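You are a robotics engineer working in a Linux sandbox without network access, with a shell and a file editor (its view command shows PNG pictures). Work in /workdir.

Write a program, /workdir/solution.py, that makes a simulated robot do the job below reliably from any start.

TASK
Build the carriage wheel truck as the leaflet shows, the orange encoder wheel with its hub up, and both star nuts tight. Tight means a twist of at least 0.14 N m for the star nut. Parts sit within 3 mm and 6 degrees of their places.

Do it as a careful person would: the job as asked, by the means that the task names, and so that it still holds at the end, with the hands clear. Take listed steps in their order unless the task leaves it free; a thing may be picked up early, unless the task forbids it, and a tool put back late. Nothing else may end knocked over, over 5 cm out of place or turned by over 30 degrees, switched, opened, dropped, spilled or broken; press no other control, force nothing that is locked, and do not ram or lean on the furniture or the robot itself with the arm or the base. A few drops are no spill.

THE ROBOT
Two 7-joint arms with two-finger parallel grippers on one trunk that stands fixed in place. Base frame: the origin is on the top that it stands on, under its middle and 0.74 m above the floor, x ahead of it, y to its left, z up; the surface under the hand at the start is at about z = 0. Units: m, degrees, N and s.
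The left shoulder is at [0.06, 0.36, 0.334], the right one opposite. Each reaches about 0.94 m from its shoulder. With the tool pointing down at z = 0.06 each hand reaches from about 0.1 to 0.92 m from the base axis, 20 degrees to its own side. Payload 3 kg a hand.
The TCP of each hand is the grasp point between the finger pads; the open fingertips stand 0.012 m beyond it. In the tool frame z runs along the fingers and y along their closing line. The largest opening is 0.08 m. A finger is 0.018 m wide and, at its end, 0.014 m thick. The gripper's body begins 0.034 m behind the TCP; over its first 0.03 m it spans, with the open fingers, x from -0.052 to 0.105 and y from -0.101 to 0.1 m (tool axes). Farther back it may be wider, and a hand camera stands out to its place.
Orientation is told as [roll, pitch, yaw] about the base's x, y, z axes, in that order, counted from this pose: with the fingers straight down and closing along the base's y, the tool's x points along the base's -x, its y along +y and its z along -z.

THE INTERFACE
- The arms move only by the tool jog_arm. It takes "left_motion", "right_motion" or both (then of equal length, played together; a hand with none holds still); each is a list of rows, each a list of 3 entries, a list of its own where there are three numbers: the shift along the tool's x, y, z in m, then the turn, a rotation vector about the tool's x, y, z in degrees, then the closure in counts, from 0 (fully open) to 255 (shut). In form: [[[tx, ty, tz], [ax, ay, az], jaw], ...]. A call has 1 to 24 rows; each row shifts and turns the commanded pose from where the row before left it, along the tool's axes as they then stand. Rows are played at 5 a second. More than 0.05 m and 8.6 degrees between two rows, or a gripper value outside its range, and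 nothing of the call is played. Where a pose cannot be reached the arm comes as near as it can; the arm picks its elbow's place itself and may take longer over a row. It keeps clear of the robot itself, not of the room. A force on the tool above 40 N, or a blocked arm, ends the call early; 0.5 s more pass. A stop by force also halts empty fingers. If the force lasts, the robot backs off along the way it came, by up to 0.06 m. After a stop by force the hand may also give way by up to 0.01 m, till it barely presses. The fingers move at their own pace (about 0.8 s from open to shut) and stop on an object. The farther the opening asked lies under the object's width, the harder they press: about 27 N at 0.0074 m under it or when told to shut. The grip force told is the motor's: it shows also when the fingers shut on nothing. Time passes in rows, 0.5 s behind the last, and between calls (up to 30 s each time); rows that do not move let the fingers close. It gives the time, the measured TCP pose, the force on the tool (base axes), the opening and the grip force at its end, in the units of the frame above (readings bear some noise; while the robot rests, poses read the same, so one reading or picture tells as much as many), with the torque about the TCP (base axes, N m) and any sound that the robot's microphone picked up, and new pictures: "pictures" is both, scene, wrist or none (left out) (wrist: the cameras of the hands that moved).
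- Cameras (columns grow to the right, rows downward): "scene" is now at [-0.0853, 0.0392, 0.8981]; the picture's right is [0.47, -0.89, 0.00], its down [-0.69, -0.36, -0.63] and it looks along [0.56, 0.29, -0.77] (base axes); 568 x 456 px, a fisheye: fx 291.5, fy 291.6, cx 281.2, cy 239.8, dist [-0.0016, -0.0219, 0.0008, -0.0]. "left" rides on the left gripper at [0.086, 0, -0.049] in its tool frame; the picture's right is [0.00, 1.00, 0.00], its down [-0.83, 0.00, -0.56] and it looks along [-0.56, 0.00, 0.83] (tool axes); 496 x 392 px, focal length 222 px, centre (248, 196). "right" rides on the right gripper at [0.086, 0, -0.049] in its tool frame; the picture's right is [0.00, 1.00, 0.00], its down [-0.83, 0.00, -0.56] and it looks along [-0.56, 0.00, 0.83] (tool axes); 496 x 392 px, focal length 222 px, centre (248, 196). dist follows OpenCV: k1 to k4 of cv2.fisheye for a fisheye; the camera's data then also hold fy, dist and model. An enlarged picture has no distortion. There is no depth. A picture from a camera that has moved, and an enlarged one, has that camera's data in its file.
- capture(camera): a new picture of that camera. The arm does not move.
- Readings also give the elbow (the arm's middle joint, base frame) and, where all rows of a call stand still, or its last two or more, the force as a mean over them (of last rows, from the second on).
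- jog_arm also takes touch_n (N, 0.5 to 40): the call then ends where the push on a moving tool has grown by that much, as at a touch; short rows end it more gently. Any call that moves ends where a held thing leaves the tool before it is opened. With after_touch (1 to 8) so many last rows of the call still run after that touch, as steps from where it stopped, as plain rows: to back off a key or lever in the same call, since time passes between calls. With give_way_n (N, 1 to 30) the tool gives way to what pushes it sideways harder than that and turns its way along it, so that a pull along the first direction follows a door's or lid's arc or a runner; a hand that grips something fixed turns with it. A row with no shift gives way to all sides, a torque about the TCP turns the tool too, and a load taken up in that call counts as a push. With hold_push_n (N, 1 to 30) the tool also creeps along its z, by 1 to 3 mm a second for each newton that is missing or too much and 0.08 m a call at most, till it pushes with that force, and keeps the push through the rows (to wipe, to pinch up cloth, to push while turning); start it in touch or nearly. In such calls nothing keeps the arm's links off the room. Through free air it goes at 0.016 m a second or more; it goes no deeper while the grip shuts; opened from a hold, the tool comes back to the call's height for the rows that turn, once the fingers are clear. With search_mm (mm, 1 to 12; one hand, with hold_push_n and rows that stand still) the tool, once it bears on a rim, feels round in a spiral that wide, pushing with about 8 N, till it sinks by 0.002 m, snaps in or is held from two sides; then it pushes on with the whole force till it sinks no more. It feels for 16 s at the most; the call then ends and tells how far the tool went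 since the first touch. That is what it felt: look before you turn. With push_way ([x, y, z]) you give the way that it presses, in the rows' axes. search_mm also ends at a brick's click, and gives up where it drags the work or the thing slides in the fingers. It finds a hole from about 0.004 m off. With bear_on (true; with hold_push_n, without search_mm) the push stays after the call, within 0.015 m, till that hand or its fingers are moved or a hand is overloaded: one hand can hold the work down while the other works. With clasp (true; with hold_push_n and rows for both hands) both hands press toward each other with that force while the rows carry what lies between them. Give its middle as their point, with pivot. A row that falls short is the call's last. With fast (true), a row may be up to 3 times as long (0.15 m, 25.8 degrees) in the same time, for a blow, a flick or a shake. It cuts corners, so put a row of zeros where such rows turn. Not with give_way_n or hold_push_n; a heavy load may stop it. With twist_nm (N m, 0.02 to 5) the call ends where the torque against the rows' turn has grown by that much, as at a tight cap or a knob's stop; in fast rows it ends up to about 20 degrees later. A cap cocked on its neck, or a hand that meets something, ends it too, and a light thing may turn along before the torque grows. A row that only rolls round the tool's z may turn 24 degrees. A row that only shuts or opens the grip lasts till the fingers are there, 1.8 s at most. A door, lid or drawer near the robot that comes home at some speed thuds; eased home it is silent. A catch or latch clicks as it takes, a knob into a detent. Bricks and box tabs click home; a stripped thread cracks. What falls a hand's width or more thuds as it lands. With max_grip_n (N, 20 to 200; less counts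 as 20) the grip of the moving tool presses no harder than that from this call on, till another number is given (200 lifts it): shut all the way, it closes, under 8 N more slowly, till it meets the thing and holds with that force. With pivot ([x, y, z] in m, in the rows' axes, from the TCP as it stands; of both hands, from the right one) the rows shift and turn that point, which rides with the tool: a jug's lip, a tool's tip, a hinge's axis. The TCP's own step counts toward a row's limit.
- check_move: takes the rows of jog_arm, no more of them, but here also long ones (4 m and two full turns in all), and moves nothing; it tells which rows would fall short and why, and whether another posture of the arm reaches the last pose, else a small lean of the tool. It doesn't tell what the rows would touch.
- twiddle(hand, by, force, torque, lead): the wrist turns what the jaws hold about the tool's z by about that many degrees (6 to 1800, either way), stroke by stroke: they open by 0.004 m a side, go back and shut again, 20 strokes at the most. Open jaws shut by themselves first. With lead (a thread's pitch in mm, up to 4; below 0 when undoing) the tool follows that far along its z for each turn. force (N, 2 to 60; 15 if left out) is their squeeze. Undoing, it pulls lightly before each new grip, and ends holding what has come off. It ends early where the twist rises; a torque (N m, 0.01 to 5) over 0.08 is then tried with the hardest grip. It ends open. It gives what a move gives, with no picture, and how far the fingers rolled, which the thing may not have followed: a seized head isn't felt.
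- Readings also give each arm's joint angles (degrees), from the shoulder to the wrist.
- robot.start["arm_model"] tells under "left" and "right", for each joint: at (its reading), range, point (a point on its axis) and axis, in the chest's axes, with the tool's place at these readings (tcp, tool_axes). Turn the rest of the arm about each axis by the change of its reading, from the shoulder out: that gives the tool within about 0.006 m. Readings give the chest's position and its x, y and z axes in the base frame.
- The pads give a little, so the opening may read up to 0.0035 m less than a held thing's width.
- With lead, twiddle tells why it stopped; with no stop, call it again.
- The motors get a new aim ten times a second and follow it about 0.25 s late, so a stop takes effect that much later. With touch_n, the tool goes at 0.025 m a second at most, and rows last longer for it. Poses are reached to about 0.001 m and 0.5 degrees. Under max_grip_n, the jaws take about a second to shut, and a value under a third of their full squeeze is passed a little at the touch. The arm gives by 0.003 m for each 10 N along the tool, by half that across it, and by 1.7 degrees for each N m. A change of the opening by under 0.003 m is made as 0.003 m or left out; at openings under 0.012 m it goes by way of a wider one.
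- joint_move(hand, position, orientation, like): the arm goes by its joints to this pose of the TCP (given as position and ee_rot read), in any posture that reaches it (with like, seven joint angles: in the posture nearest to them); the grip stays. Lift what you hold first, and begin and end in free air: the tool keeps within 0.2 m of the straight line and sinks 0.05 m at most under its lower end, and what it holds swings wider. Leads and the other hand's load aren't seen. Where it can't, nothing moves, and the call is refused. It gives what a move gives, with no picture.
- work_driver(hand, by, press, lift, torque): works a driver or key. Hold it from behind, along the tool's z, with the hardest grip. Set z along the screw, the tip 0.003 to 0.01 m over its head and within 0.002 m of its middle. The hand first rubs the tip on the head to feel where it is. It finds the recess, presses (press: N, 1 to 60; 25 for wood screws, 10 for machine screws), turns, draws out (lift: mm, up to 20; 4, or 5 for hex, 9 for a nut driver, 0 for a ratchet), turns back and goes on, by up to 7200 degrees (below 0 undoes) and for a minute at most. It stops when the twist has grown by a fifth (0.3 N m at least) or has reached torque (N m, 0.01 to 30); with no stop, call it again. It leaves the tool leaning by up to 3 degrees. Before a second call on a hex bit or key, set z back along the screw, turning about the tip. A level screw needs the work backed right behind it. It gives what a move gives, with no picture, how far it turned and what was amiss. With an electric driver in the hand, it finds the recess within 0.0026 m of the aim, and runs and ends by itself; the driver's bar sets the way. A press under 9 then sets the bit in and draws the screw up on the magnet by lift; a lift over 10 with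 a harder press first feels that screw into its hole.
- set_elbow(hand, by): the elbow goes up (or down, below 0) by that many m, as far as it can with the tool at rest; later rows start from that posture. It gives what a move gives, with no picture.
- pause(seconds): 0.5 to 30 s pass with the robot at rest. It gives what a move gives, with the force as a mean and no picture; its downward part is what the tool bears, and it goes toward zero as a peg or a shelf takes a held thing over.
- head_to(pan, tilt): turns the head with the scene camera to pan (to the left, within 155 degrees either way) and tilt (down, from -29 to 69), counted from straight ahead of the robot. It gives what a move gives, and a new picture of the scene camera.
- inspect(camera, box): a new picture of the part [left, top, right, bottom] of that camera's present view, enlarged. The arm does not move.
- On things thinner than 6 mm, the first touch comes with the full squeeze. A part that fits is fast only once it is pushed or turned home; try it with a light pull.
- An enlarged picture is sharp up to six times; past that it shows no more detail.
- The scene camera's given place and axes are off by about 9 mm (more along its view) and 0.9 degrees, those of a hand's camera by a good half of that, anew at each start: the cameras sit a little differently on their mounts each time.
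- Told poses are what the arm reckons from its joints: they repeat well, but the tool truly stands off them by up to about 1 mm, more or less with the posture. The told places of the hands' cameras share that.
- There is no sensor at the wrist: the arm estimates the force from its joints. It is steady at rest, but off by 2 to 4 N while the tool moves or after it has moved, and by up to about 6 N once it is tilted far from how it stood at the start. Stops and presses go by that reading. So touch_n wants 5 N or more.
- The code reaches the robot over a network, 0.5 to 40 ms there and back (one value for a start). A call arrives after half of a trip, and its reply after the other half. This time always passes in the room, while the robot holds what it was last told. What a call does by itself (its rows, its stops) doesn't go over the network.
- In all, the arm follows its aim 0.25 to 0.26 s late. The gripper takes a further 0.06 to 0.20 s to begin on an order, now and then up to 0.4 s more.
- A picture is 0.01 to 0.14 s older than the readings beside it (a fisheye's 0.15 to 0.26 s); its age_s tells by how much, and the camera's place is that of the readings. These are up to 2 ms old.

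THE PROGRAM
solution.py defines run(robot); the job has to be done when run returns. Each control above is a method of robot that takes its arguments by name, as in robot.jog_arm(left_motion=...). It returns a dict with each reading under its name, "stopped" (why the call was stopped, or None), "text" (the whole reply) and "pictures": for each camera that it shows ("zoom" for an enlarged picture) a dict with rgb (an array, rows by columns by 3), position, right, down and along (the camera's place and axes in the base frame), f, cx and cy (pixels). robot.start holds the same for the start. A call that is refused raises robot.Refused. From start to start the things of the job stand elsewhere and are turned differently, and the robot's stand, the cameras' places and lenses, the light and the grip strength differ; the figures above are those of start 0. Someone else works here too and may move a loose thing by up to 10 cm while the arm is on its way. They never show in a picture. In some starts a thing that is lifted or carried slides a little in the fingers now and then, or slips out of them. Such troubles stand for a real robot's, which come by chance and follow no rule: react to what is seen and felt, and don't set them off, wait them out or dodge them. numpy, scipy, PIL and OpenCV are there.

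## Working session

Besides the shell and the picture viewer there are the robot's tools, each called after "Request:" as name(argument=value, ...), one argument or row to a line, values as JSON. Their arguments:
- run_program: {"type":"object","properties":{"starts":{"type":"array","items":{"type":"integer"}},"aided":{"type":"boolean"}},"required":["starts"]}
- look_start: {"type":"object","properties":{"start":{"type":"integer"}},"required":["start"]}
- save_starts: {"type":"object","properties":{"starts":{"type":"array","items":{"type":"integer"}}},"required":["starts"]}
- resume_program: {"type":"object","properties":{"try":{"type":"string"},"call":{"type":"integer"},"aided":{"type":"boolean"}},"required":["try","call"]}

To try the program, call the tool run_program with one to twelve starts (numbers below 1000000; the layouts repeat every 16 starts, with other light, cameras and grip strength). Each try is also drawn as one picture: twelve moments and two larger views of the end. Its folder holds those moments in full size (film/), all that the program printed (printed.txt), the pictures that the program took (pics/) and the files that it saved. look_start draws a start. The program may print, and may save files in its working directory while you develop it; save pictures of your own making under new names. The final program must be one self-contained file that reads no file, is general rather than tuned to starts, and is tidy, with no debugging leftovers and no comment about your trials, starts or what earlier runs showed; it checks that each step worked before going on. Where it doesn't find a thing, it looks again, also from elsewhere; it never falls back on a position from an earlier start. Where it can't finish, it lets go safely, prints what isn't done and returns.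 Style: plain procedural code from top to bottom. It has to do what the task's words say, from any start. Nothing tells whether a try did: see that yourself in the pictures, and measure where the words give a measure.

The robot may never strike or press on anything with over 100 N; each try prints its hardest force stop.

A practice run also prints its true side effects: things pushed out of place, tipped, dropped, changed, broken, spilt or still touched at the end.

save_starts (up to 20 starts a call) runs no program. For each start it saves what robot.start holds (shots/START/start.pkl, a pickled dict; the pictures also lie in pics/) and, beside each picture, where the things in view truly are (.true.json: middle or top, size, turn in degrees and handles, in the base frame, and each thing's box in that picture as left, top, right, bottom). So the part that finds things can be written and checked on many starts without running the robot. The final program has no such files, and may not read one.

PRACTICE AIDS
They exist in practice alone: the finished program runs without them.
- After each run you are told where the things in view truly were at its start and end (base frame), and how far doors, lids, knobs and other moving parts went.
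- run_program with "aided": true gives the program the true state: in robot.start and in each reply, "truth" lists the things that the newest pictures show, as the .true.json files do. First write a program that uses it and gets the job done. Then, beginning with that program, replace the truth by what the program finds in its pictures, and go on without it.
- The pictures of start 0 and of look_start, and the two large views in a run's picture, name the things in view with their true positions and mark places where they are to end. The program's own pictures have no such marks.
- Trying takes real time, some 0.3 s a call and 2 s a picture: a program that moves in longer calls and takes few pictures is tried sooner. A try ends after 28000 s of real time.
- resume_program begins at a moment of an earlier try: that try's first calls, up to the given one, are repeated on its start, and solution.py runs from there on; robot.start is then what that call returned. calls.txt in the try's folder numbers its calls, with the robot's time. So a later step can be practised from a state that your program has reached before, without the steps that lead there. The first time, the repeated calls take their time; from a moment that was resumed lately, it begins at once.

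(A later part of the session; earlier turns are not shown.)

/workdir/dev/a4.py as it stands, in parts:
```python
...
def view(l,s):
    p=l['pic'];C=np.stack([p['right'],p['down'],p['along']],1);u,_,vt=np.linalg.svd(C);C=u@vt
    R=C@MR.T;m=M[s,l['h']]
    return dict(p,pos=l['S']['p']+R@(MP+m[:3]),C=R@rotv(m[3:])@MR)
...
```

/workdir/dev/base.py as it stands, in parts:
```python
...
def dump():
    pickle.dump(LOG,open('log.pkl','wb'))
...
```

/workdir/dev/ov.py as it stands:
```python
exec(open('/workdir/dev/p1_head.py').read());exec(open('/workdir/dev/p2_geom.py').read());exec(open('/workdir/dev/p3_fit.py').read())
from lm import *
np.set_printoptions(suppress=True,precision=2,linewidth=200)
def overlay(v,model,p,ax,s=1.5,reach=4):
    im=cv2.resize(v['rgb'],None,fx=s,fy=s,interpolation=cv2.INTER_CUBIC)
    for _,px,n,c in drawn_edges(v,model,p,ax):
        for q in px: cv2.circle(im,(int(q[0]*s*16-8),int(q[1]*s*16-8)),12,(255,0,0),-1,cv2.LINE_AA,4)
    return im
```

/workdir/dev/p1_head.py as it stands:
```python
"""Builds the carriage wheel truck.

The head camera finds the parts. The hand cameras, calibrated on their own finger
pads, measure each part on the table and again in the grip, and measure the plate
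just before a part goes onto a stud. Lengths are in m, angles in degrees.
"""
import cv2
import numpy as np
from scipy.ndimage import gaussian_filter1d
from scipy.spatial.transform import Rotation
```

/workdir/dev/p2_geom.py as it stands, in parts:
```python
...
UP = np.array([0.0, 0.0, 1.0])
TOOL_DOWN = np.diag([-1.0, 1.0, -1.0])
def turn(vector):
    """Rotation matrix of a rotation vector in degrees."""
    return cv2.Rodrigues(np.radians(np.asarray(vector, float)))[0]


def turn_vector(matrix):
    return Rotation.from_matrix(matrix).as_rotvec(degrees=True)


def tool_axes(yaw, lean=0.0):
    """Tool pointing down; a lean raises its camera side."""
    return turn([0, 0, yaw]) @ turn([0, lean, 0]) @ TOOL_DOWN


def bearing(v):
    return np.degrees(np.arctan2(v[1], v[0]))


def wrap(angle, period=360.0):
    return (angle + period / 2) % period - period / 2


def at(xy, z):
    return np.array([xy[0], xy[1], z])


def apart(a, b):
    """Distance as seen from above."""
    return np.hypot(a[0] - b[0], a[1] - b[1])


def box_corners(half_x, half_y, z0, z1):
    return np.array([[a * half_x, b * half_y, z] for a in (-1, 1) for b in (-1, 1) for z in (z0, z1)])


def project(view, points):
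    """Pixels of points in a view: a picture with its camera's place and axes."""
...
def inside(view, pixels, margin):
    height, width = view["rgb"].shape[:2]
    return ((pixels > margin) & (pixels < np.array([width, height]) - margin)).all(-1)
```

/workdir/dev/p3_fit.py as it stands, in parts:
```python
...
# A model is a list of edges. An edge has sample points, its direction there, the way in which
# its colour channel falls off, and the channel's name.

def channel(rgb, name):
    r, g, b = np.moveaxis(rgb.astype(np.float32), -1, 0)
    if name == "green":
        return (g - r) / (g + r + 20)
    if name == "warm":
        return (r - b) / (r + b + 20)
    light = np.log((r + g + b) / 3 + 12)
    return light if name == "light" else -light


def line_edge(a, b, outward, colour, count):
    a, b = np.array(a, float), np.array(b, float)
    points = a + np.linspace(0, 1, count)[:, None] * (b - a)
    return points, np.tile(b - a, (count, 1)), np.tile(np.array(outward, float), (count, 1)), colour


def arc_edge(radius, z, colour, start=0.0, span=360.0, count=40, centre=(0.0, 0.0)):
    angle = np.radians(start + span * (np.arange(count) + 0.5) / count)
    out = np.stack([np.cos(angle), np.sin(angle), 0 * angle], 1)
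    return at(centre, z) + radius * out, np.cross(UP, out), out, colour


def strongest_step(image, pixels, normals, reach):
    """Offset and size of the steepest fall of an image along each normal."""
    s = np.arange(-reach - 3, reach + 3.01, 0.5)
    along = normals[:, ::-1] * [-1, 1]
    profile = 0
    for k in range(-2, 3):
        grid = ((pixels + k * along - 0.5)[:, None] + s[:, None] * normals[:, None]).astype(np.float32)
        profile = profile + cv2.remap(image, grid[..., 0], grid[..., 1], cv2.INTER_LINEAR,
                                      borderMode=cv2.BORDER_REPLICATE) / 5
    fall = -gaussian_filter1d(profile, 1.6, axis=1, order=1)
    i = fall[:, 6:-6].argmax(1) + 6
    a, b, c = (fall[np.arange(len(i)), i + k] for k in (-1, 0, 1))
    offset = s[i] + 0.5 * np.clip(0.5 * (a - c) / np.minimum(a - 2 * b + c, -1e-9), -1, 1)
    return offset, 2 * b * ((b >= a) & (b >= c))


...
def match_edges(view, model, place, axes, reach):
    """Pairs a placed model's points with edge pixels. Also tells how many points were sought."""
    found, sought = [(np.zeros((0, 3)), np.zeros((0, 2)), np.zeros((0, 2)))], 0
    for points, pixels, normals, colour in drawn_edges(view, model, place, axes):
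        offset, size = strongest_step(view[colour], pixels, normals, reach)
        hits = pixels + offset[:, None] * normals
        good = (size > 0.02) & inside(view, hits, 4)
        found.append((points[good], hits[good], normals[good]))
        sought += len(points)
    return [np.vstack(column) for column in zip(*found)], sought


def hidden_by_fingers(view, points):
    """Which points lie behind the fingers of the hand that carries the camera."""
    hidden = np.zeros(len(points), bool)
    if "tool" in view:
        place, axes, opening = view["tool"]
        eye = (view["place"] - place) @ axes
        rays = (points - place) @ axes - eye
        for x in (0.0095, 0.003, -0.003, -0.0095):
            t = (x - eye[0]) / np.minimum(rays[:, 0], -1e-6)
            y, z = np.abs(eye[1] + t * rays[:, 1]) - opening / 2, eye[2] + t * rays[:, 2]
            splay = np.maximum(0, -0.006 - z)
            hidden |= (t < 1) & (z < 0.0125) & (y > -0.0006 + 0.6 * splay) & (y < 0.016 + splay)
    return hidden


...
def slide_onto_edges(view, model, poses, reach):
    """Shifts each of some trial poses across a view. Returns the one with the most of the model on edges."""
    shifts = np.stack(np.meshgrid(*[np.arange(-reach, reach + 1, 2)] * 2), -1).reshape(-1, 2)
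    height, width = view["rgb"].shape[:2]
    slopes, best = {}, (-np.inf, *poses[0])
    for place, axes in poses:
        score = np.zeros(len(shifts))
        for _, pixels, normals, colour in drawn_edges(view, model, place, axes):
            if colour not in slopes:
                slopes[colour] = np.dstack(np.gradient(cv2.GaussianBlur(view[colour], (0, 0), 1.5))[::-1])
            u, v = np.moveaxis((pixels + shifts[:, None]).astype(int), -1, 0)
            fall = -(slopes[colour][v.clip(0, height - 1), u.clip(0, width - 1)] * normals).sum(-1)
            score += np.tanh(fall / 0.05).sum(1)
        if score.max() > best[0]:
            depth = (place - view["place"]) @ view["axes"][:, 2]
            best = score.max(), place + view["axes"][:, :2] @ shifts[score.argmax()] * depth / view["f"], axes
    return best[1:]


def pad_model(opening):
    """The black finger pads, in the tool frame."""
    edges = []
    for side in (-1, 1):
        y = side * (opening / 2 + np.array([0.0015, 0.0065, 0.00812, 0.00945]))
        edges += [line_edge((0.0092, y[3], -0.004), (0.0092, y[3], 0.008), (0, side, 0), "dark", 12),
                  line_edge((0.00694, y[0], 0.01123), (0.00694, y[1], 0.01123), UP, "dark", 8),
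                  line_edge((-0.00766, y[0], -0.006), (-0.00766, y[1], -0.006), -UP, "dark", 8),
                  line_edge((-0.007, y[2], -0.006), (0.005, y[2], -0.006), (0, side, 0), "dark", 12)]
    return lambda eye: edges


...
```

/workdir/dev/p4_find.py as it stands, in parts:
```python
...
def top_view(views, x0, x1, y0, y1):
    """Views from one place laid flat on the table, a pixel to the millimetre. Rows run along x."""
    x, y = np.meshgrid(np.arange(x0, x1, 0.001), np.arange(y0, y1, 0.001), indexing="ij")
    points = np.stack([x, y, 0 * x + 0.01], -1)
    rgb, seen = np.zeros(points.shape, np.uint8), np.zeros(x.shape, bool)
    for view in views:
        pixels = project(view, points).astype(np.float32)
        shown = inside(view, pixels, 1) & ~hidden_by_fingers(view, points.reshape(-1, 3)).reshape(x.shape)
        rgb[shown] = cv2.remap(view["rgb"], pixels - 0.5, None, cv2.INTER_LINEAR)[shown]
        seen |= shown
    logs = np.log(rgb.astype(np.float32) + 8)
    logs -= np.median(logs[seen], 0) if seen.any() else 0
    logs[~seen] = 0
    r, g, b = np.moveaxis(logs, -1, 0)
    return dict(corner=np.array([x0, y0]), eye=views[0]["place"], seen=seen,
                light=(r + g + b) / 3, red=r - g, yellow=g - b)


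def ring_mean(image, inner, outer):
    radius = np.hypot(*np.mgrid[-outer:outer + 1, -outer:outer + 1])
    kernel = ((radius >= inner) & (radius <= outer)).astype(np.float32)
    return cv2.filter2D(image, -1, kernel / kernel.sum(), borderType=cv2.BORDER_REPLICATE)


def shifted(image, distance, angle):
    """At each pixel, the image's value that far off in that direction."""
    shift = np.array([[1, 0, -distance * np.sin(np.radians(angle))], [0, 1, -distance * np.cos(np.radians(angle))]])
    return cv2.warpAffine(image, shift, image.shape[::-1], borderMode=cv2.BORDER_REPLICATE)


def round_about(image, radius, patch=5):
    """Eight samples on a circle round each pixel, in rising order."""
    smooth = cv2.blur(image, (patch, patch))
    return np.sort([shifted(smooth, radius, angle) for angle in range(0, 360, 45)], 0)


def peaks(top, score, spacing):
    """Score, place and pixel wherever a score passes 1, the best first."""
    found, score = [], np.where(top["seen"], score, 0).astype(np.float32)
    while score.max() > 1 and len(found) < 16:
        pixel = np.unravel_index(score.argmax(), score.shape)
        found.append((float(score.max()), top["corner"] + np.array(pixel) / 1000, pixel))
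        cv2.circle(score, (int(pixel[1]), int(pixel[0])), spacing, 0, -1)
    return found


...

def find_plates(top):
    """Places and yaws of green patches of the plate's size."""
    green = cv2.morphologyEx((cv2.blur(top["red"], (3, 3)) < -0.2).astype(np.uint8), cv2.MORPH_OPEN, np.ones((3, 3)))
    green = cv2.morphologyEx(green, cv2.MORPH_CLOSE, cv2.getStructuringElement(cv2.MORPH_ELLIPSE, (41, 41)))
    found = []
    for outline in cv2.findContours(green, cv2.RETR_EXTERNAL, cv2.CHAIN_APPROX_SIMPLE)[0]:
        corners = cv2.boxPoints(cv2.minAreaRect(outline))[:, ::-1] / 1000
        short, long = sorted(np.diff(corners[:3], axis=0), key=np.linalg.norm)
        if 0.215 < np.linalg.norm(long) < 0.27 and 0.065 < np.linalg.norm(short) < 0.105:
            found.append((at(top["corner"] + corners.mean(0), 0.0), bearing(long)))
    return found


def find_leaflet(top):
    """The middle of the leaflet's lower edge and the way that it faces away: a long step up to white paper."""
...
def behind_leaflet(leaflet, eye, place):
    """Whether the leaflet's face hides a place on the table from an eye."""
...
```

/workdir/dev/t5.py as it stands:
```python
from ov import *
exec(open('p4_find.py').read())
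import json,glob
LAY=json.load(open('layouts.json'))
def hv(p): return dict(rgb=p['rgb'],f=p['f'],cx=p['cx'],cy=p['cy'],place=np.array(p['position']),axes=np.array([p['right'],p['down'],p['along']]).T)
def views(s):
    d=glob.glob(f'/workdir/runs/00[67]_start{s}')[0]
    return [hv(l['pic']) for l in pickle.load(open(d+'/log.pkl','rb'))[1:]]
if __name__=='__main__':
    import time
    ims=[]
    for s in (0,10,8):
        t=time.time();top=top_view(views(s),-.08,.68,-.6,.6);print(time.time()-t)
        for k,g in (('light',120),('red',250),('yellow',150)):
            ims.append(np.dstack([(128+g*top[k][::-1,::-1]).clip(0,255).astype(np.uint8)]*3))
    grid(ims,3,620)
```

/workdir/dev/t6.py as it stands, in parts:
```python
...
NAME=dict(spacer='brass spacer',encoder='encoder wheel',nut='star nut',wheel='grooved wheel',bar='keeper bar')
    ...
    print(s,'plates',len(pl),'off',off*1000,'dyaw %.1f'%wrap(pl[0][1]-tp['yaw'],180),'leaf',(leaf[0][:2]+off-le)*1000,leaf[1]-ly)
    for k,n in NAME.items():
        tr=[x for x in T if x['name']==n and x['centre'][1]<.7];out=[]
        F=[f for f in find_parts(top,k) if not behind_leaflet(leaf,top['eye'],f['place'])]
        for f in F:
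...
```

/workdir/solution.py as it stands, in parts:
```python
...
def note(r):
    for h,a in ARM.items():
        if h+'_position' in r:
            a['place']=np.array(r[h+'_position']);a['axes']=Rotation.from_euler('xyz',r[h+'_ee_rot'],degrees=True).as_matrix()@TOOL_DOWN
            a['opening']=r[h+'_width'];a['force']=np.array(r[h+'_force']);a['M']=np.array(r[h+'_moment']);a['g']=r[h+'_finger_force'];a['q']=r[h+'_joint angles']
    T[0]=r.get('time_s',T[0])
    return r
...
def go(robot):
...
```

```bash
cd /workdir/dev; cat e2.py | head -20; python3 - <<'EOF'
s=open('p3_fit.py').read()
i=s.index('def pad_model')
head=s[:i].rstrip()+'\n'
head=head.replace('''    light = np.log((r + g + b) / 3 + 12)
    return light if name == "light" else -light
''','''    light = np.log((r + g + b) / 3 + 12)
    return -light if name == "dark" else light
''')
head=head.replace('''def strongest_step(image, pixels, normals, reach):
    """Offset and size of the steepest fall of an image along each normal."""''','''def strongest_step(image, pixels, normals, reach, either_way):
    """Offset and size of the steepest fall of an image along each normal."""''')
head=head.replace('''    i = fall[:, 6:-6].argmax(1) + 6
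''','''    fall = np.abs(fall) if either_way else fall
    i = fall[:, 6:-6].argmax(1) + 6
''')
head=head.replace("strongest_step(view[colour], pixels, normals, reach)","strongest_step(view[colour], pixels, normals, reach, colour == \"any\")")
head=head.replace("score += np.tanh(fall / 0.05).sum(1)","score += np.tanh((np.abs(fall) if colour == \"any\" else fall) / 0.05).sum(1)")
head=head.replace("# its colour channel falls off, and the channel's name.","# its colour channel falls off, and the channel's name (\"any\" is a step in lightness either way).")
head=head.replace('''def hidden_by_fingers''','''def edge_share(view, model, place, axes):
    """The share of a placed model's points that lie on an edge."""
    (points, hits, normals), sought = match_edges(view, model, place, axes, 3)
    misfit = ((project(view, points @ axes.T + place) - hits) * normals).sum(1)
    return (np.abs(misfit) < 1.5).sum() / max(20, sought)


def hidden_by_fingers''')
open('p3_fit.py','w').write(head)
EOF
cat > p3m_models.py <<'EOF'


# ---------------------------------------------------------------- the things' shapes
# Each model gives the edges that an eye sees. A thing's origin is the middle of its underside.

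def pad_model(opening):
    """The black finger pads, in the tool frame."""
    edges = []
    for side in (-1, 1):
        y = side * (opening / 2 + np.array([0.0015, 0.0065, 0.00812, 0.00945]))
        edges += [line_edge((0.0092, y[3], -0.004), (0.0092, y[3], 0.008), (0, side, 0), "dark", 12),
                  line_edge((0.00694, y[0], 0.01123), (0.00694, y[1], 0.01123), UP, "dark", 8),
                  line_edge((-0.00766, y[0], -0.006), (-0.00766, y[1], -0.006), -UP, "dark", 8),
                  line_edge((-0.007, y[2], -0.006), (0.005, y[2], -0.006), (0, side, 0), "dark", 12)]
    return lambda eye: edges


def plate_model(ends=True, sides=True, rough=False):
    """The plate's top edges. A side face that is in view mirrors the table, so its edge is only a rough one."""
    def model(eye):
        edges = []
        for out, half, run, count in [((1, 0, 0), 0.11985, 0.036, 24)] * ends + [((0, 1, 0), 0.03985, 0.116, 48)] * sides:
            for normal in (np.array(out), -np.array(out)):
                if rough or eye @ normal < half:
                    middle, along = normal * half + 0.0125 * UP, np.cross(UP, normal) * run
                    edges.append(line_edge(middle - along, middle + along, normal, "green", count))
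        return edges
    return model


def spacer_model(eye):
    near = bearing(eye)
    return [arc_edge(0.009, 0.0092, "warm", near + 100, 160), arc_edge(0.009, 0.0008, "warm", near - 70, 140)]


def wheel_model(eye):
    near = bearing(eye)
    return [arc_edge(0.0097, 0.018, "dark"), arc_edge(0.007, 0.018, "light", count=30),
            arc_edge(0.026, 0.018, "any", near + 95, 170, 30), arc_edge(0.026, 0.0, "any", near - 60, 120, 20)]


def encoder_model(eye):
    near = bearing(eye)
    return [arc_edge(0.017, 0.0075, "warm", near - 70, 140), arc_edge(0.017, 0.0095, "warm", near + 95, 45, 12),
            arc_edge(0.017, 0.0095, "warm", near - 140, 45, 12), arc_edge(0.008, 0.0245, "warm", near + 130, 100, 16),
            arc_edge(0.0035, 0.0243, "dark", count=20)]


def bar_model(eye):
    edges = [arc_edge(radius, 0.01, "any", count=20, centre=(x, 0))
             for x, radius in ((-0.08, 0.0047), (0, 0.0037), (0.08, 0.0047))]
    return edges + [line_edge((-0.094, y, 0.01), (0.094, y, 0.01), (0, y, 0), "any", 30) for y in (-0.013, 0.013)]


def nut_model(eye):
    """The hole, and the outline of the seven-pointed star: its top on the far side, its foot on the near side."""
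    edges = [arc_edge(0.0043, 0.016, "dark", count=30)]
    for tip in np.arange(7) * 360 / 7:
        for valley in (tip - 180 / 7, tip + 180 / 7):
            a, b = turn([0, 0, tip])[:, 0] * 0.016, turn([0, 0, valley])[:, 0] * 0.0132
            off = abs(wrap(bearing(a + b) - bearing(eye)))
            if off > 105 or off < 55:
                z = (0.015 if off > 105 else 0.005) * UP
                edges.append(line_edge(0.85 * a + 0.15 * b + z, 0.15 * a + 0.85 * b + z, a + b, "dark", 6))
    return edges


# half: half the length and width. width: where it is gripped. shelf: the fingertips stay above this.
KINDS = {
    "spacer": dict(half=(0.009, 0.009), height=0.010, width=0.018, shelf=0.0, model=spacer_model),
    "wheel": dict(half=(0.026, 0.026), height=0.018, width=0.052, shelf=0.0, model=wheel_model),
    "encoder": dict(half=(0.0185, 0.0185), height=0.025, width=0.016, shelf=0.011, model=encoder_model),
    "bar": dict(half=(0.098, 0.013), height=0.010, width=0.026, shelf=0.0, model=bar_model),
    "nut": dict(half=(0.016, 0.016), height=0.016, width=0.032, shelf=0.003, model=nut_model),
}
PLATE_TOP, STUD_TOP, PIN_TOP, STUD_OFFSET, PITCH_MM = 0.014, 0.076, 0.060, 0.08, 1.25


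def kind_corners(kind, place, axes):
    return box_corners(*KINDS[kind]["half"], 0, KINDS[kind]["height"]) @ axes.T + place
EOF
python3 - <<'EOF'
s=open('/workdir/dev/p4_find.py').read()
i=s.index('def peaks');j=s.index('def find_plates')
new='''def likeness(top, kind):
    """How much each pixel looks like the middle of a round part. 1 is just enough."""
    light, red, yellow = top["light"], top["red"], top["yellow"]
    if kind == "encoder":
        return (ring_mean(red, 0, 16) - np.maximum(0, round_about(red, 36)[5])) / 0.4
    if kind == "wheel":
        face = round_about(light, 17, 3)[1]
        return np.minimum((face - ring_mean(light, 0, 9)) / 0.25, (face - round_about(light, 37)[5]) / 0.12)
    if kind == "nut":
        return (ring_mean(-light - np.abs(red) - np.abs(yellow), 0, 13) + round_about(light, 26)[1]) / 0.35
    brass = yellow - np.maximum(0, 1.5 * (red - 0.6 * yellow)) - np.maximum(0, -2 * red)
    return (ring_mean(brass, 0, 9) - np.maximum(0, round_about(yellow * (red > -0.15), 22)[5])) / 0.25


def find_parts(top):
    """Everything that looks like a part, each kind with the likeliest first."""
    found, free = [], top["seen"].astype(np.float32)

    def take_peaks(kind, score, radius, yaws):
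        for _ in range(12):
            row, column = np.unravel_index((score * free).argmax(), score.shape)
            if score[row, column] * free[row, column] < 1:
                break
            found.append(dict(kind=kind, place=at(top["corner"] + np.array([row, column]) / 1000, 0.0),
                              yaw=yaws[row, column], score=score[row, column]))
            cv2.circle(free, (int(column), int(row)), radius, 0, -1)

    yaws = np.zeros(free.shape)
    for kind, radius in (("encoder", 30), ("wheel", 34), ("nut", 24), ("spacer", 16)):
        take_peaks(kind, likeness(top, kind), radius, yaws)
    hole = free * cv2.dilate(round_about(top["light"], 8, 3)[1] - ring_mean(top["light"], 0, 3), np.ones((3, 3)))
    best = np.zeros(free.shape)
    for yaw in range(180):
        three = np.minimum(hole, np.minimum(shifted(hole, 80, yaw), shifted(hole, -80, yaw))) / 0.3
        yaws[three > best] = yaw
        best = np.maximum(best, three)
    take_peaks("bar", best, 100, yaws)
    return found


'''
s=s[:i]+new+s[j:]
s=s.replace('''        shown = inside(view, pixels, 1) & ~hidden_by_fingers(view, points.reshape(-1, 3)).reshape(x.shape)
''','''        shown = inside(view, pixels, 1) & ~hidden_by_fingers(view, points.reshape(-1, 3)).reshape(x.shape)
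        shown &= np.hypot(x - view["place"][0], y - view["place"][1]) < 1.5 * view["place"][2]
''')
open('/workdir/dev/p4_find.py','w').write('\n'+s)
s=open('/workdir/dev/t6.py').read()
s=s.replace("F=[f for f in find_parts(top,k) if not","F=[f for f in ALLF if f['kind']==k and not").replace("    for k,n in NAME.items():","    ALLF=find_parts(top)\n    for k,n in NAME.items():")
open('/workdir/dev/t6.py','w').write(s)
s=open('/workdir/dev/ov.py').read()
s=s.replace("from lm import *","exec(open('/workdir/dev/p3m_models.py').read())\nfrom lm import *")
open('/workdir/dev/ov.py','w').write(s)
EOF
OMP_NUM_THREADS=1 python3 t6.py | tr -d "'" | grep -v plates
```

```text
def run(robot):
    note(robot.start)
    up=lambda h: np.array([min(S[h]['p'][0],0.55),S[h]['p'][1],0.40])
    both(robot,up('left'),ori(0),up('right'),ori(0))
    both(robot,[0.33,0.70,0.42],ori(45),[0.33,-0.70,0.42],ori(-45))
    r=robot.head_to(pan=0,tilt=66)
    pic=keep(r['pictures']['scene'],'scene','all',r.get('truth'))
    for x0,x1 in ((-0.08,0.30),(0.24,0.66)):
        for y0,y1 in ((-0.6,-0.16),(-0.22,0.22),(0.16,0.6)):
            uv=fish(pic,[[x,y,0] for x in (x0,x1) for y in (y0,y1)])
            zoom(robot,'scene',[*uv.min(0),*uv.max(0)],'tile')
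    dump()
   spacer [3.6/6, 3.5/2, 3.4/2, 2.8/3]    encoder [1.8/7]    nut [2.4/5, 2.1/2]    wheel [4.2/3, 4.0/4]    bar [2.5/2 y0]  4.2s
   spacer [3.5/3, 3.4/3, 3.3/3, 3.1/5, FALSE1.0(0.01,0.53)]    encoder [1.7/0]    nut [2.7/4, 2.6/4]    wheel [4.1/2, 3.8/1]    bar [2.2/4 y0]  4.2s
   spacer [3.4/1, 3.2/0, 3.1/4, 2.8/1]    encoder [1.8/4]    nut [2.5/8, 2.3/1]    wheel [3.9/4, 3.7/2]    bar [2.8/2 y-1, FALSE1.1(-0.03,0.30)]  4.4s
   spacer [3.4/6, 3.3/3, 3.3/5, 3.2/4]    encoder [1.7/5]    nut [2.6/3, 2.4/5]    wheel [4.4/6, 4.1/3]    bar [2.6/2 y0]  3.6s
   spacer [3.1/3, 3.1/2, 3.0/2, 2.6/2]    encoder [1.6/5]    nut [2.2/5, 2.0/0]    wheel [4.1/1, 3.7/3]    bar [2.5/3 y-1]  4.0s
   spacer [3.4/3, 3.3/6, 3.2/3, 3.2/3]    encoder [1.8/3]    nut [2.7/7, 2.4/5]    wheel [4.1/1, 3.9/3]    bar [2.5/3 y1]  4.1s
   spacer [3.4/2, 3.3/2, 3.3/1, 3.1/3]    encoder [1.7/0]    nut [2.7/4, 2.4/5]    wheel [4.0/2, 3.9/2]    bar [2.4/4 y0]  3.9s
   spacer [3.3/4, 2.8/2, 2.7/1, 2.7/2]    encoder [1.8/4]    nut [2.9/9, 2.8/7]    wheel [4.3/2, 3.9/4]    bar [2.5/3 y1]  4.0s
   spacer [3.4/2, 3.3/3, 3.1/3, 2.7/3]    encoder [1.7/1]    nut [2.5/4, 2.3/3]    wheel [4.2/4, 4.0/2]    bar [2.8/4 y-2]  3.6s
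   spacer [3.4/3, 3.4/1, 2.9/3, 2.8/1]    encoder [1.8/1]    nut [2.8/6, 2.6/5]    wheel [4.3/4] MISSING   bar [2.3/0 y1]  3.6s
   spacer [3.2/3, 2.9/3, 2.7/5, 2.7/4]    encoder [1.6/6]    nut [2.8/3, 2.7/1]    wheel [4.2/5, 4.1/7]    bar [2.3/4 y0]  3.8s
   spacer [3.4/7, 3.3/3, 2.9/3, 2.5/2]    encoder [1.6/3]    nut [2.9/3, 2.5/1]    wheel [4.1/2, 4.0/3]    bar [2.5/3 y-1]  4.0s
   spacer [3.1/7, 2.9/1, 2.7/7, 1.7/7]    encoder [1.7/11]    nut [2.9/7, 2.5/9]    wheel [3.7/9, 3.7/8]    bar [2.5/3 y-1]  4.7s
   spacer [3.2/5, 3.2/3, 3.1/5, 2.9/2]    encoder [1.7/4]    nut [2.8/4, 2.8/10]    wheel [3.9/0, 3.6/3]    bar [2.3/2 y0]  3.9s
   spacer [3.3/1, 3.2/1, 3.1/3, 3.1/1]    encoder [1.7/2]    nut [3.0/1, 2.8/2]    wheel [4.3/6, 4.0/4]    bar [2.1/2 y0, FALSE1.1(-0.03,0.29)]  4.0s
   spacer [3.4/1, 3.4/2, 3.0/2, 2.7/1]    encoder [1.7/0]    nut [2.8/4, 2.2/1, FALSE1.2(0.27,-0.60)]    wheel [3.8/2, 3.8/0]    bar [2.6/2 y0]  4.0s
```

```bash
cd /workdir/dev; cat > p5_arm.py <<'EOF'


# ---------------------------------------------------------------- moving the arms
# A pose is [x, y, z, yaw, lean]. The yaw is not wrapped, so it also tells how far the wrist is wound.

SIDE = {"left": 1, "right": -1}
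TRAVEL_Z = 0.12
ARMS = {}
WORLD = {}


class Trouble(Exception):
    """Something did not work and has to be tried anew."""


def pose_of(place, yaw, lean=0.0):
    return np.array([*place, yaw, lean], float)


def raised(pose, z=TRAVEL_Z):
    return pose_of(at(pose, z), *pose[3:])


def backed(pose, distance):
    """The pose that far back along the fingers."""
    return pose_of(pose[:3] - distance * tool_axes(*pose[3:])[:, 2], *pose[3:])


def heading(hand, place):
    """The direction from an arm's base to a place."""
    return bearing((place[0] - 0.06, place[1] - 0.36 * SIDE[hand]))


def wound(hand, place, yaw):
    """About the angle of the last joint."""
    return SIDE[hand] * (yaw - heading(hand, place))


def note(reply):
    for hand, arm in ARMS.items():
        place = np.array(reply[hand + "_position"])
        axes = Rotation.from_euler("xyz", reply[hand + "_ee_rot"], degrees=True).as_matrix() @ TOOL_DOWN
        rough_yaw = heading(hand, place) + SIDE[hand] * reply[hand + "_joint angles"][6]
        yaw = rough_yaw + wrap(bearing(axes[:, 1]) - 90 - rough_yaw)
        arm.update(place=place, axes=axes, opening=reply[hand + "_width"],
                   pose=pose_of(place, yaw, np.degrees(np.arctan2(axes[2, 0], -axes[2, 2]))))
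    return reply


def settle(robot):
    note(robot.pause(seconds=0.5))


def steps(start, goals, shift, angle):
    """Poses on the way through some goals, no farther apart than this."""
    poses = []
    for goal in goals:
        way = goal - start
        count = int(max(1, np.ceil(np.linalg.norm(way[:3]) / shift), np.ceil(np.linalg.norm(way[3:]) / angle)))
        poses += [start + way * (i + 1) / count for i in range(count)]
        start = goal
    return poses


def rows_through(hand, poses):
    place, axes, rows = ARMS[hand]["place"], ARMS[hand]["axes"], []
    for pose in poses:
        goal = tool_axes(*pose[3:])
        rows.append([((pose[:3] - place) @ axes).tolist(), turn_vector(axes.T @ goal).tolist(), ARMS[hand]["jaw"]])
        place, axes = pose[:3], goal
    return rows


def jog(robot, hand, rows, **options):
    """Plays rows. Tells whether they ran to their end."""
    reply = note(robot.jog_arm(**{hand + "_motion": rows}, **options))
    return not reply["stopped"] and "stopped in row" not in reply["text"]


def move(robot, hand, *goals):
    for goal in goals:
        poses = steps(ARMS[hand]["pose"], [goal], 0.04, 7.5)
        for i in range(0, len(poses), 24):
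            if not jog(robot, hand, rows_through(hand, poses[i:i + 24])):
                raise Trouble("a move was stopped")
        miss = ARMS[hand]["pose"] - goal
        if np.linalg.norm(miss[:3]) > 0.008 or np.abs(miss[3:]).max() > 3:
            raise Trouble("the arm fell short")


def shift(robot, hand, way, **options):
    """Shifts the tool without turning it. Tells whether it went all the way."""
    arm = ARMS[hand]
    count = int(np.clip(np.ceil(np.linalg.norm(way) / 0.004), 1, 24))
    return jog(robot, hand, [[(np.asarray(way) @ arm["axes"] / count).tolist(), [0, 0, 0], arm["jaw"]]] * count, **options)


def aim(robot, hand, point, target, tolerance):
    """Brings a point of the tool over a target by small corrections."""
    arm = ARMS[hand]
    for _ in range(8):
        miss = target - arm["place"] - arm["axes"] @ point
        if np.hypot(*miss[:2]) < tolerance and abs(miss[2]) < 0.0012:
            break
        shift(robot, hand, 0.65 * miss)
        settle(robot)


def set_jaws(robot, hand, opening):
    ARMS[hand]["jaw"] = int(round(255 * (1 - min(opening, 0.08) / 0.08)))
    jog(robot, hand, [[[0, 0, 0], [0, 0, 0], ARMS[hand]["jaw"]]])


def hub(hand, z, yaw=None, lean=0.0):
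    """A pose in the open middle of the table."""
    place = (0.36, 0.12 * SIDE[hand], z)
    return pose_of(place, heading(hand, place) if yaw is None else yaw, lean)


def park_pose(hand):
    return pose_of((0.33, 0.7 * SIDE[hand], 0.42), 45 * SIDE[hand])


def park(robot, hand):
    """Takes an arm to its side of the table, out of the head camera's view."""
    if not ARMS[hand]["parked"]:
        way = find_way(robot, hand, [hub(hand, 0.3)])
        move(robot, hand, *(way or [raised(ARMS[hand]["pose"], 0.3), hub(hand, 0.3)]), park_pose(hand))
        ARMS[hand]["parked"] = True


def use(robot, hand):
    """Makes this the working arm."""
    for other in ARMS:
        if other != hand:
            park(robot, other)
    if ARMS[hand]["parked"]:
        ARMS[hand]["parked"] = False
        move(robot, hand, hub(hand, 0.3))
    if not ARMS[hand]["calibrated"]:
        calibrate(robot, hand)


# ---------------------------------------------------------------- the hand cameras

CAMERA_PLACE = np.array([0.086, 0.0, -0.049])
CAMERA_AXES = turn([0, -34.25, 0]) @ turn([0, 0, 90])


def hand_view(robot, hand, points=None, margin=8):
    """A picture from a hand camera, enlarged round some points if any are given."""
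    arm = ARMS[hand]
    camera = dict(place=arm["place"] + arm["axes"] @ arm["mount"][0], axes=arm["axes"] @ arm["mount"][1])
    if points is None:
        picture = robot.capture(camera=hand)["pictures"][hand]
    else:
        pixels, size = project({**arm["lens"], **camera}, points), np.array(arm["lens"]["rgb"].shape[1::-1])
        low, high = (pixels.min(0) - margin).clip(0, size), (pixels.max(0) + margin).clip(0, size)
        half = size / 2 * np.clip(((high - low) / size).max(), 1 / 6, 1)
        middle = np.clip((low + high) / 2, half, size - half)
        box = [int(round(edge)) for edge in (*(middle - half), *(middle + half))]
        picture = robot.inspect(camera=hand, box=box)["pictures"]["zoom"]
    return dict({key: picture[key] for key in ("rgb", "f", "cx", "cy")}, **camera,
                tool=(arm["place"], arm["axes"], arm["opening"]))


def calibrate(robot, hand):
    """Finds how the camera truly sits on the hand, from where it sees the finger pads."""
    arm = ARMS[hand]
    set_jaws(robot, hand, 0.08)

    def sight(sides, margin):
        pads = np.vstack([box_corners(0.0095, 0.006, -0.007, 0.012) + [0, side * (arm["opening"] / 2 + 0.005), 0]
                          for side in sides])
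        view = hand_view(robot, hand, pads @ arm["axes"].T + arm["place"], margin)
        del view["tool"]
        return dict(view, place=CAMERA_PLACE, axes=CAMERA_AXES), pad_model(arm["opening"])

    for attempt in range(4):
        settle(robot)
        arm["mount"], spread = (CAMERA_PLACE, CAMERA_AXES), [0.005] * 3 + [0.6] * 3
        both = sight((-1, 1), 45)
        depths = [(-CAMERA_PLACE * k, np.eye(3)) for k in np.arange(-0.22, 0.23, 0.02)]
        place, axes, _ = fit_pose([both], *slide_onto_edges(*both, depths, 60), spread, (8, 5, 3))
        arm["mount"] = axes.T @ (CAMERA_PLACE - place), axes.T @ CAMERA_AXES
        place, axes, share = fit_pose([sight((-1,), 6), sight((1,), 6)], place, np.eye(3), spread, (15, 8, 4, 3))
        arm["mount"] = axes.T @ (CAMERA_PLACE - place), axes.T @ CAMERA_AXES
        if share > 0.9 - 0.1 * attempt:
            arm["calibrated"] = True
            return
        move(robot, hand, hub(hand, 0.3, heading(hand, arm["place"]) - SIDE[hand] * (45 + 45 * attempt), 15))
    raise Trouble("the finger pads were not seen")
EOF
cat > p6_plan.py <<'EOF'


# ---------------------------------------------------------------- keeping clear of things

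def pillar(xy, radius, top):
    """Points on the top and the side of an upright cylinder."""
    rings = [(r, top) for r in np.arange(radius, 0, -0.008)] + [(radius, z) for z in np.arange(top, 0, -0.012)[1:]]
    return np.vstack([arc_edge(r, z, "", count=max(6, int(r / 0.0012)), centre=xy)[0] for r, z in rings])


def sheet(place, axes, half_x, half_y, spacing=0.009):
    x, y = np.meshgrid(*[np.linspace(-half, half, int(2 * half / spacing) + 2) for half in (half_x, half_y)])
    return place + np.stack([x.ravel(), y.ravel()], 1) @ axes[:, :2].T


def part_points(kind, place, yaw):
    shape = KINDS[kind]
    if kind == "bar":
        return sheet(place + shape["height"] * UP, turn([0, 0, yaw]), *shape["half"])
    return pillar(place, shape["half"][0], place[2] + shape["height"])


def seat_place(seat):
    """Where the underside of a part belongs."""
    place, yaw = WORLD["plate"]
    return place + turn([0, 0, yaw]) @ [seat["stud"] * STUD_OFFSET, 0, seat["z"]]


def obstacles(but=None):
    """Points on everything that stands on the table."""
    points = [pillar((0, 0), 0.05, 0.06), sheet(np.array([0.015, 0, 0.1]), np.eye(3), 0.05, 0.025)]
    points += [part_points(part["kind"], part["place"], part["yaw"]) for part in WORLD["loose"] if part is not but]
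    if WORLD["leaflet"] is not None:
        edge, axes = WORLD["leaflet"][0], turn([0, 0, WORLD["leaflet"][1]])
        for slope in (-1, 1):
            middle = edge + axes @ [0.092 + 0.052 * slope, 0, 0.135]
            points.append(sheet(middle, axes @ turn([0, 70 * slope, 0]), 0.145, 0.22, 0.014))
    if WORLD["plate"] is not None:
        place, yaw = WORLD["plate"]
        points.append(sheet(place + PLATE_TOP * UP, turn([0, 0, yaw]), 0.12, 0.04))
        points += [pillar(seat_place(dict(stud=stud, z=0)), 0.004, STUD_TOP if stud else PIN_TOP) for stud in (-1, 0, 1)]
        points += [part_points(seat["kind"], seat_place(seat), yaw) for seat in WORLD["seats"] if seat["filled"]]
    return np.vstack(points)


def hand_boxes(opening):
    """Low and high corners, in the tool frame, of boxes round the fingers, body, camera and wrist."""
    y = opening / 2
    return np.array([[[-0.010, y, -0.008], [0.010, y + 0.013, 0.012]], [[-0.010, -y - 0.013, -0.008], [0.010, -y, 0.012]],
                     [[-0.012, y, -0.036], [0.012, y + 0.026, -0.008]], [[-0.012, -y - 0.026, -0.036], [0.012, -y, -0.008]],
                     [[-0.028, -0.105, -0.17], [0.028, 0.105, -0.034]], [[-0.055, -0.022, -0.10], [0.108, 0.022, -0.044]],
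                     [[-0.055, -0.055, -0.30], [0.055, 0.055, -0.10]]])


def gap(points, boxes):
    outside = np.maximum(0, np.maximum(boxes[:, None, 0] - points, points - boxes[:, None, 1]))
    return np.sqrt((outside ** 2).sum(-1).min(initial=1.0))


def clearance(poses, opening, points, held=None):
    """The least distance from the hand, and from what it holds, to the points."""
    boxes, least = hand_boxes(opening), 1.0
    for pose in poses:
        near = (points[np.hypot(*(points[:, :2] - pose[:2]).T) < 0.25] - pose[:3]) @ tool_axes(*pose[3:])
        least = min(least, gap(near, boxes))
        if held:
            corners = kind_corners(held["kind"], 0, np.eye(3))
            least = min(least, gap((near - held["place"]) @ held["axes"], corners[None, [0, -1]]))
    return least


def strain(hand, pose):
    """How awkward a pose is for an arm: 0 is easy, infinity is out of reach."""
    fingers = tool_axes(*pose[3:])[:, 2]
    flange = pose[:3] - 0.21 * fingers - [0.06, 0.36 * SIDE[hand], 0.333]
    wrist = np.hypot(flange @ fingers, np.linalg.norm(np.cross(flange, fingers)) - 0.088)
    angle = wound(hand, pose, pose[3])
    if not (0.16 < wrist < 0.68 and -200 < angle < 110):
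        return np.inf
    crowding = max(0, 0.3 - apart(pose, (0.06, -0.36 * SIDE[hand])))
    return 40 * max(0, 0.215 - wrist) + 15 * crowding + wrist + ((angle + 25) / 130) ** 2 + pose[4] / 20


def find_way(robot, hand, goals):
    """A clear way to the first goal from which the arm can go on through the others, or None."""
    arm, goal = ARMS[hand], goals[0]
    start, points = arm["pose"], obstacles()

    def middle(pose):
        return hub(hand, max(TRAVEL_Z, goal[2]), pose[3] - heading(hand, pose) + hub(hand, 0)[3], pose[4])

    for way in ([goal], [middle(goal), goal], [middle(start), middle(goal), goal]):
        if clearance(steps(start, way, 0.02, 10), arm["opening"], points, arm["held"]) > 0.005:
            rows = rows_through(hand, steps(start, way + goals[1:], 1.0, 45))
            try:
                text = robot.check_move(**{hand + "_motion": rows})["text"]
            except robot.Refused:
                continue
            if "short" not in text:
                return way
            if "no clear posture" in text:
                break
    return None


def rank(hand, options, opening, points):
    """Cost and poses of the options whose poses are clear of the points, the best first."""
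    ranked = []
    for poses in options:
        cost = max(strain(hand, pose) for pose in poses)
        if cost < np.inf:
            room = clearance(steps(poses[0], poses, 0.025, 15), opening, points)
            if room > 0.002:
                ranked.append((cost + 2 * max(0, 1 - room / 0.025) ** 2 + 4 * max(0, 1 - room / 0.01), poses))
    return sorted(ranked, key=lambda option: option[0])


def go_to_best(robot, hand, ranked):
    """Goes to the first pose of the best option that the arm can follow. Returns that option, or None."""
    ranked = list(ranked)
    for _ in range(min(len(ranked), 50)):
        _, poses = ranked.pop(0)
        way = find_way(robot, hand, poses)
        if way:
            move(robot, hand, *way)
            return poses
        ranked = sorted(((cost + (np.abs(other[-1][3:] - poses[-1][3:]) < [25, 8]).all(), other)
                         for cost, other in ranked), key=lambda option: option[0])
    return None


def yaws_at(hand, place, period=None, phase=0.0):
    """The yaws that the wrist allows at a place: every 15 degrees, or those that repeat a phase."""
    middle = heading(hand, place) - 45 * SIDE[hand]
    if period is None:
        return middle + np.arange(-150, 151, 15)
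    first = middle + wrap(phase - middle, period)
    return [yaw for yaw in first + period * np.arange(-1, 2) if abs(yaw - middle) < 156]
EOF
cat > p7_look.py <<'EOF'


# ---------------------------------------------------------------- looking for things

def take_stock(top):
    """Replaces what is known of the loose parts by what a top view shows."""
    sure = cv2.erode(top["seen"].astype(np.uint8), np.ones((41, 41)), borderValue=0)

    def covered(part):
        ends = [-0.08, 0, 0.08] if part["kind"] == "bar" else [0]
        pixels = (((part["place"] + np.outer(ends, turn([0, 0, part["yaw"]])[:, 0]))[:, :2] - top["corner"]) * 1000).astype(int)
        return ((pixels >= 0) & (pixels < sure.shape)).all() and sure[tuple(pixels.T)].all()

    def mounted(part):
        for seat in WORLD["seats"]:
            if seat["filled"] and seat["kind"] == part["kind"]:
                middle = seat_place(seat) + KINDS[seat["kind"]]["height"] * UP
                if apart(part["place"], middle + (middle - top["eye"]) * (middle[2] - 0.01) / (top["eye"] - middle)[2]) < 0.025:
                    return True
        return False

    found = [part for part in find_parts(top) if part["place"][0] > -0.02 and not mounted(part)
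             and not behind_leaflet(WORLD["leaflet"], top["eye"], part["place"])]
    WORLD["loose"] = found + [old for old in WORLD["loose"] if not covered(old) and not any(
        new["kind"] == old["kind"] and apart(new["place"], old["place"]) < 0.02 for new in found)]
    return found


def survey(robot):
    """Looks over the whole table with the head camera."""
    for hand in ARMS:
        park(robot, hand)

    def head_view(picture):
        return dict({key: picture[key] for key in ("rgb", "f", "cx", "cy", "dist") if key in picture},
                    place=np.array(picture["position"]) + WORLD["head error"],
                    axes=np.array([picture["right"], picture["down"], picture["along"]]).T)

    whole, views = head_view(note(robot.head_to(pan=0, tilt=66))["pictures"]["scene"]), []
    for xs in ((-0.08, 0.3), (0.24, 0.66)):
        for ys in ((-0.6, -0.16), (-0.22, 0.22), (0.16, 0.6)):
            pixels = project(whole, [(x, y, 0) for x in xs for y in ys]).clip(0, whole["rgb"].shape[1::-1])
            box = [int(edge) for edge in (*pixels.min(0), *pixels.max(0))]
            views.append(head_view(robot.inspect(camera="scene", box=box)["pictures"]["zoom"]))
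    top = top_view(views, -0.06, 0.68, -0.58, 0.58)
    WORLD["leaflet"] = find_leaflet(top) or WORLD["leaflet"]
    for place, yaw in find_plates(top):
        if not behind_leaflet(WORLD["leaflet"], top["eye"], place):
            move_plate(place, yaw, 0.012)
    take_stock(top)


def move_plate(place, yaw, tolerance=0.0):
    """Notes where the plate is, keeping the names of its ends."""
    if WORLD["plate"] is None:
        WORLD["plate"] = place, yaw
    else:
        old_place, old_yaw = WORLD["plate"]
        if apart(place, old_place) + 0.002 * abs(wrap(yaw - old_yaw, 180)) >= tolerance:
            WORLD["plate"] = place, old_yaw + wrap(yaw - old_yaw, 180)


def look_about(robot, wanted):
    """Looks from above with the hand cameras, also where the arms hide the table from the head."""
    for x, y in ((0.34, 0.47), (0.34, -0.47), (0.2, -0.1), (0.2, 0.1), (0.42, 0.25), (0.42, -0.25)):
        hand = "left" if y > 0 else "right"
        use(robot, hand)
        options = [[pose_of((x, y, z), yaw, lean)] for z in (0.22, 0.3) for lean in (15, 30) for yaw in yaws_at(hand, (x, y))]
        if go_to_best(robot, hand, rank(hand, options, 0.08, obstacles())):
            settle(robot)
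            top = top_view([hand_view(robot, hand)], max(-0.06, x - 0.3), x + 0.3, max(-0.6, y - 0.3), min(0.6, y + 0.3))
            if wanted == "plate":
                for place, yaw in find_plates(top):
                    if not behind_leaflet(WORLD["leaflet"], top["eye"], place):
                        return move_plate(place, yaw)
            elif any(part["kind"] == wanted for part in take_stock(top)):
                return


def plate_views(hand):
    """Poses with the camera over the plate, and the whole plate in its picture."""
    place, plate_yaw = WORLD["plate"]
    options = []
    for skew, lean, z in [(s, lean, z) for s in (0, -20, 20, -45, 45) for lean in (0, 15, 30) for z in (0.135, 0.17)]:
        for yaw in yaws_at(hand, place, 180, plate_yaw + 90 + skew):
            axes = tool_axes(yaw, lean)
            eye = place - turn([0, 0, yaw])[:, 0] * (0.033 - 0.002 * lean)
            pose = pose_of(at(eye - axes @ ARMS[hand]["mount"][0], z), yaw, lean)
            options.append((strain(hand, pose) + abs(skew) / 15 + 10 * z, [pose]))
    return sorted((option for option in options if option[0] < np.inf), key=lambda option: option[0])


def see_plate(robot, hand):
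    """Goes over the plate and measures where it is."""
    for _ in range(4):
        if not go_to_best(robot, hand, plate_views(hand)):
            raise Trouble("the plate is out of reach")
        settle(robot)
        old, yaw = WORLD["plate"]
        view = hand_view(robot, hand, box_corners(0.125, 0.045, 0, 0.014) @ turn([0, 0, yaw]).T + old, 12)
        patches = find_plates(top_view([view], old[0] - 0.2, old[0] + 0.2, old[1] - 0.2, old[1] + 0.2))
        for place, yaw in [(old, yaw)] + patches:
            place, axes, _ = fit_pose([(view, plate_model(rough=True))], place, turn([0, 0, yaw]),
                                      [0.01, 0.01, 1e-5, 1e-4, 1e-4, 3], (20, 8))
            place, axes, _ = fit_pose([(view, plate_model())], at(place, 0.0), axes,
                                      [0.005, 0.005, 0.001, 1e-4, 1e-4, 2], (6, 3, 3))
            if min(edge_share(view, plate_model(ends, not ends), place, axes) for ends in (True, False)) > 0.35:
                move_plate(place, bearing(axes[:, 0]))
                if apart(place, old) < 0.012:
                    return
                break
        else:
            patches = patches or find_plates(top_view([hand_view(robot, hand)], 0, 0.6, old[1] - 0.3, old[1] + 0.3))
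            patches = [patch for patch in patches if apart(patch[0], old) < 0.15]
            if patches:
                move_plate(*patches[0])
            else:
                search_plate(robot, hand)
    raise Trouble("the plate could not be measured")


def search_plate(robot, hand):
    """Looks for the plate from higher up."""
    old = WORLD["plate"][0]
    options = [[pose_of(at(old, 0.3), yaw, 15)] for yaw in yaws_at(hand, old)]
    if go_to_best(robot, hand, rank(hand, options, 0.08, obstacles())):
        settle(robot)
        top = top_view([hand_view(robot, hand)], old[0] - 0.26, old[0] + 0.26, old[1] - 0.26, old[1] + 0.26)
        for place, yaw in find_plates(top):
            if not behind_leaflet(WORLD["leaflet"], top["eye"], place):
                move_plate(place, yaw)


def fit_upright(view, kind, place, yaw, reach, spread=(0.003, 0.003, 0.0004), heights=(0.0,)):
    """Place, yaw and edge share of an upright part near a given place. reach is how far off it may be."""
    model = KINDS[kind]["model"]
    spins = {"nut": np.arange(0, 51, 5.7), "bar": np.arange(-3, 3.1, 0.5)}.get(kind, [0]) if reach > 0.002 else [0]
    pixels = reach * view["f"] / np.linalg.norm(place - view["place"])
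    trials = [(place + z * UP, turn([0, 0, yaw + spin])) for spin in spins for z in heights]
    start, axes = slide_onto_edges(view, model, trials, int(np.clip(pixels, 4, 90)))
    z = min((place[2] + z for z in heights), key=lambda z: abs(z - start[2])) if len(heights) > 1 else place[2]
    start = view["place"] + (start - view["place"]) * (z - view["place"][2]) / (start - view["place"])[2]
    place, axes, share = fit_pose([(view, model)], start, axes, [*spread, 1e-4, 1e-4, 4], (12, 6, 3, 3))
    return place, bearing(axes[:, 0]), share


def see_part(robot, hand, part, reach):
    """Measures a loose part. Tells whether it is there."""
    corners = kind_corners(part["kind"], part["place"], turn([0, 0, part["yaw"]]))
    view = hand_view(robot, hand, corners, 6 + 1000 * reach)
    place, yaw, share = fit_upright(view, part["kind"], at(part["place"], 0.0), part["yaw"], reach)
    if share > 0.45:
        part.update(place=place, yaw=yaw)
    return share > 0.45


def see_held(robot, hand):
    """Measures how the part sits in the fingers. Tells whether that could be made out."""
    arm, held = ARMS[hand], ARMS[hand]["held"]
    check_grip(hand)
    shape = KINDS[held["kind"]]
    corners = kind_corners(held["kind"], held["place"], held["axes"])
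    view = hand_view(robot, hand, corners @ arm["axes"].T + arm["place"], 12)
    view.update(place=arm["mount"][0], axes=arm["mount"][1], tool=(np.zeros(3), np.eye(3), arm["opening"]))
    sight, middle = (view, shape["model"]), (0, 0, shape["height"] / 2)
    spin = 3 if held["kind"] == "nut" else 0.5
    place, axes, share = fit_pose([sight], held["place"], held["axes"], [0.0005, 0.001, 0.0005, 0.1, 0.5, spin], (8, 4, 3), middle)
    if share < 0.8 * held["share"]:
        centre = held["place"] + held["axes"] @ middle
        trials = [(centre + depth * (centre - view["place"]) - turn([0, tilt, 0]) @ held["axes"] @ middle,
                   turn([0, tilt, 0]) @ held["axes"]) for tilt in range(-24, 25, 3) for depth in np.arange(-0.06, 0.1, 0.02)]
        slid = fit_pose([sight], *slide_onto_edges(*sight, trials, 70), [0.002, 0.001, 0.002, 0.1, 3, spin], (10, 6, 3, 3), middle)
        place, axes, share = max((place, axes, share), slid, key=lambda fit: fit[2])
    if share > 0.4:
        held.update(place=place, axes=axes, share=share)
    return share > 0.4


def check_grip(hand):
    arm = ARMS[hand]
    if abs(arm["opening"] + 0.001 - KINDS[arm["held"]["kind"]]["width"]) > 0.004:
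        raise Trouble(f"the {arm['held']['kind']} is not in the fingers")


def upright_lean(held):
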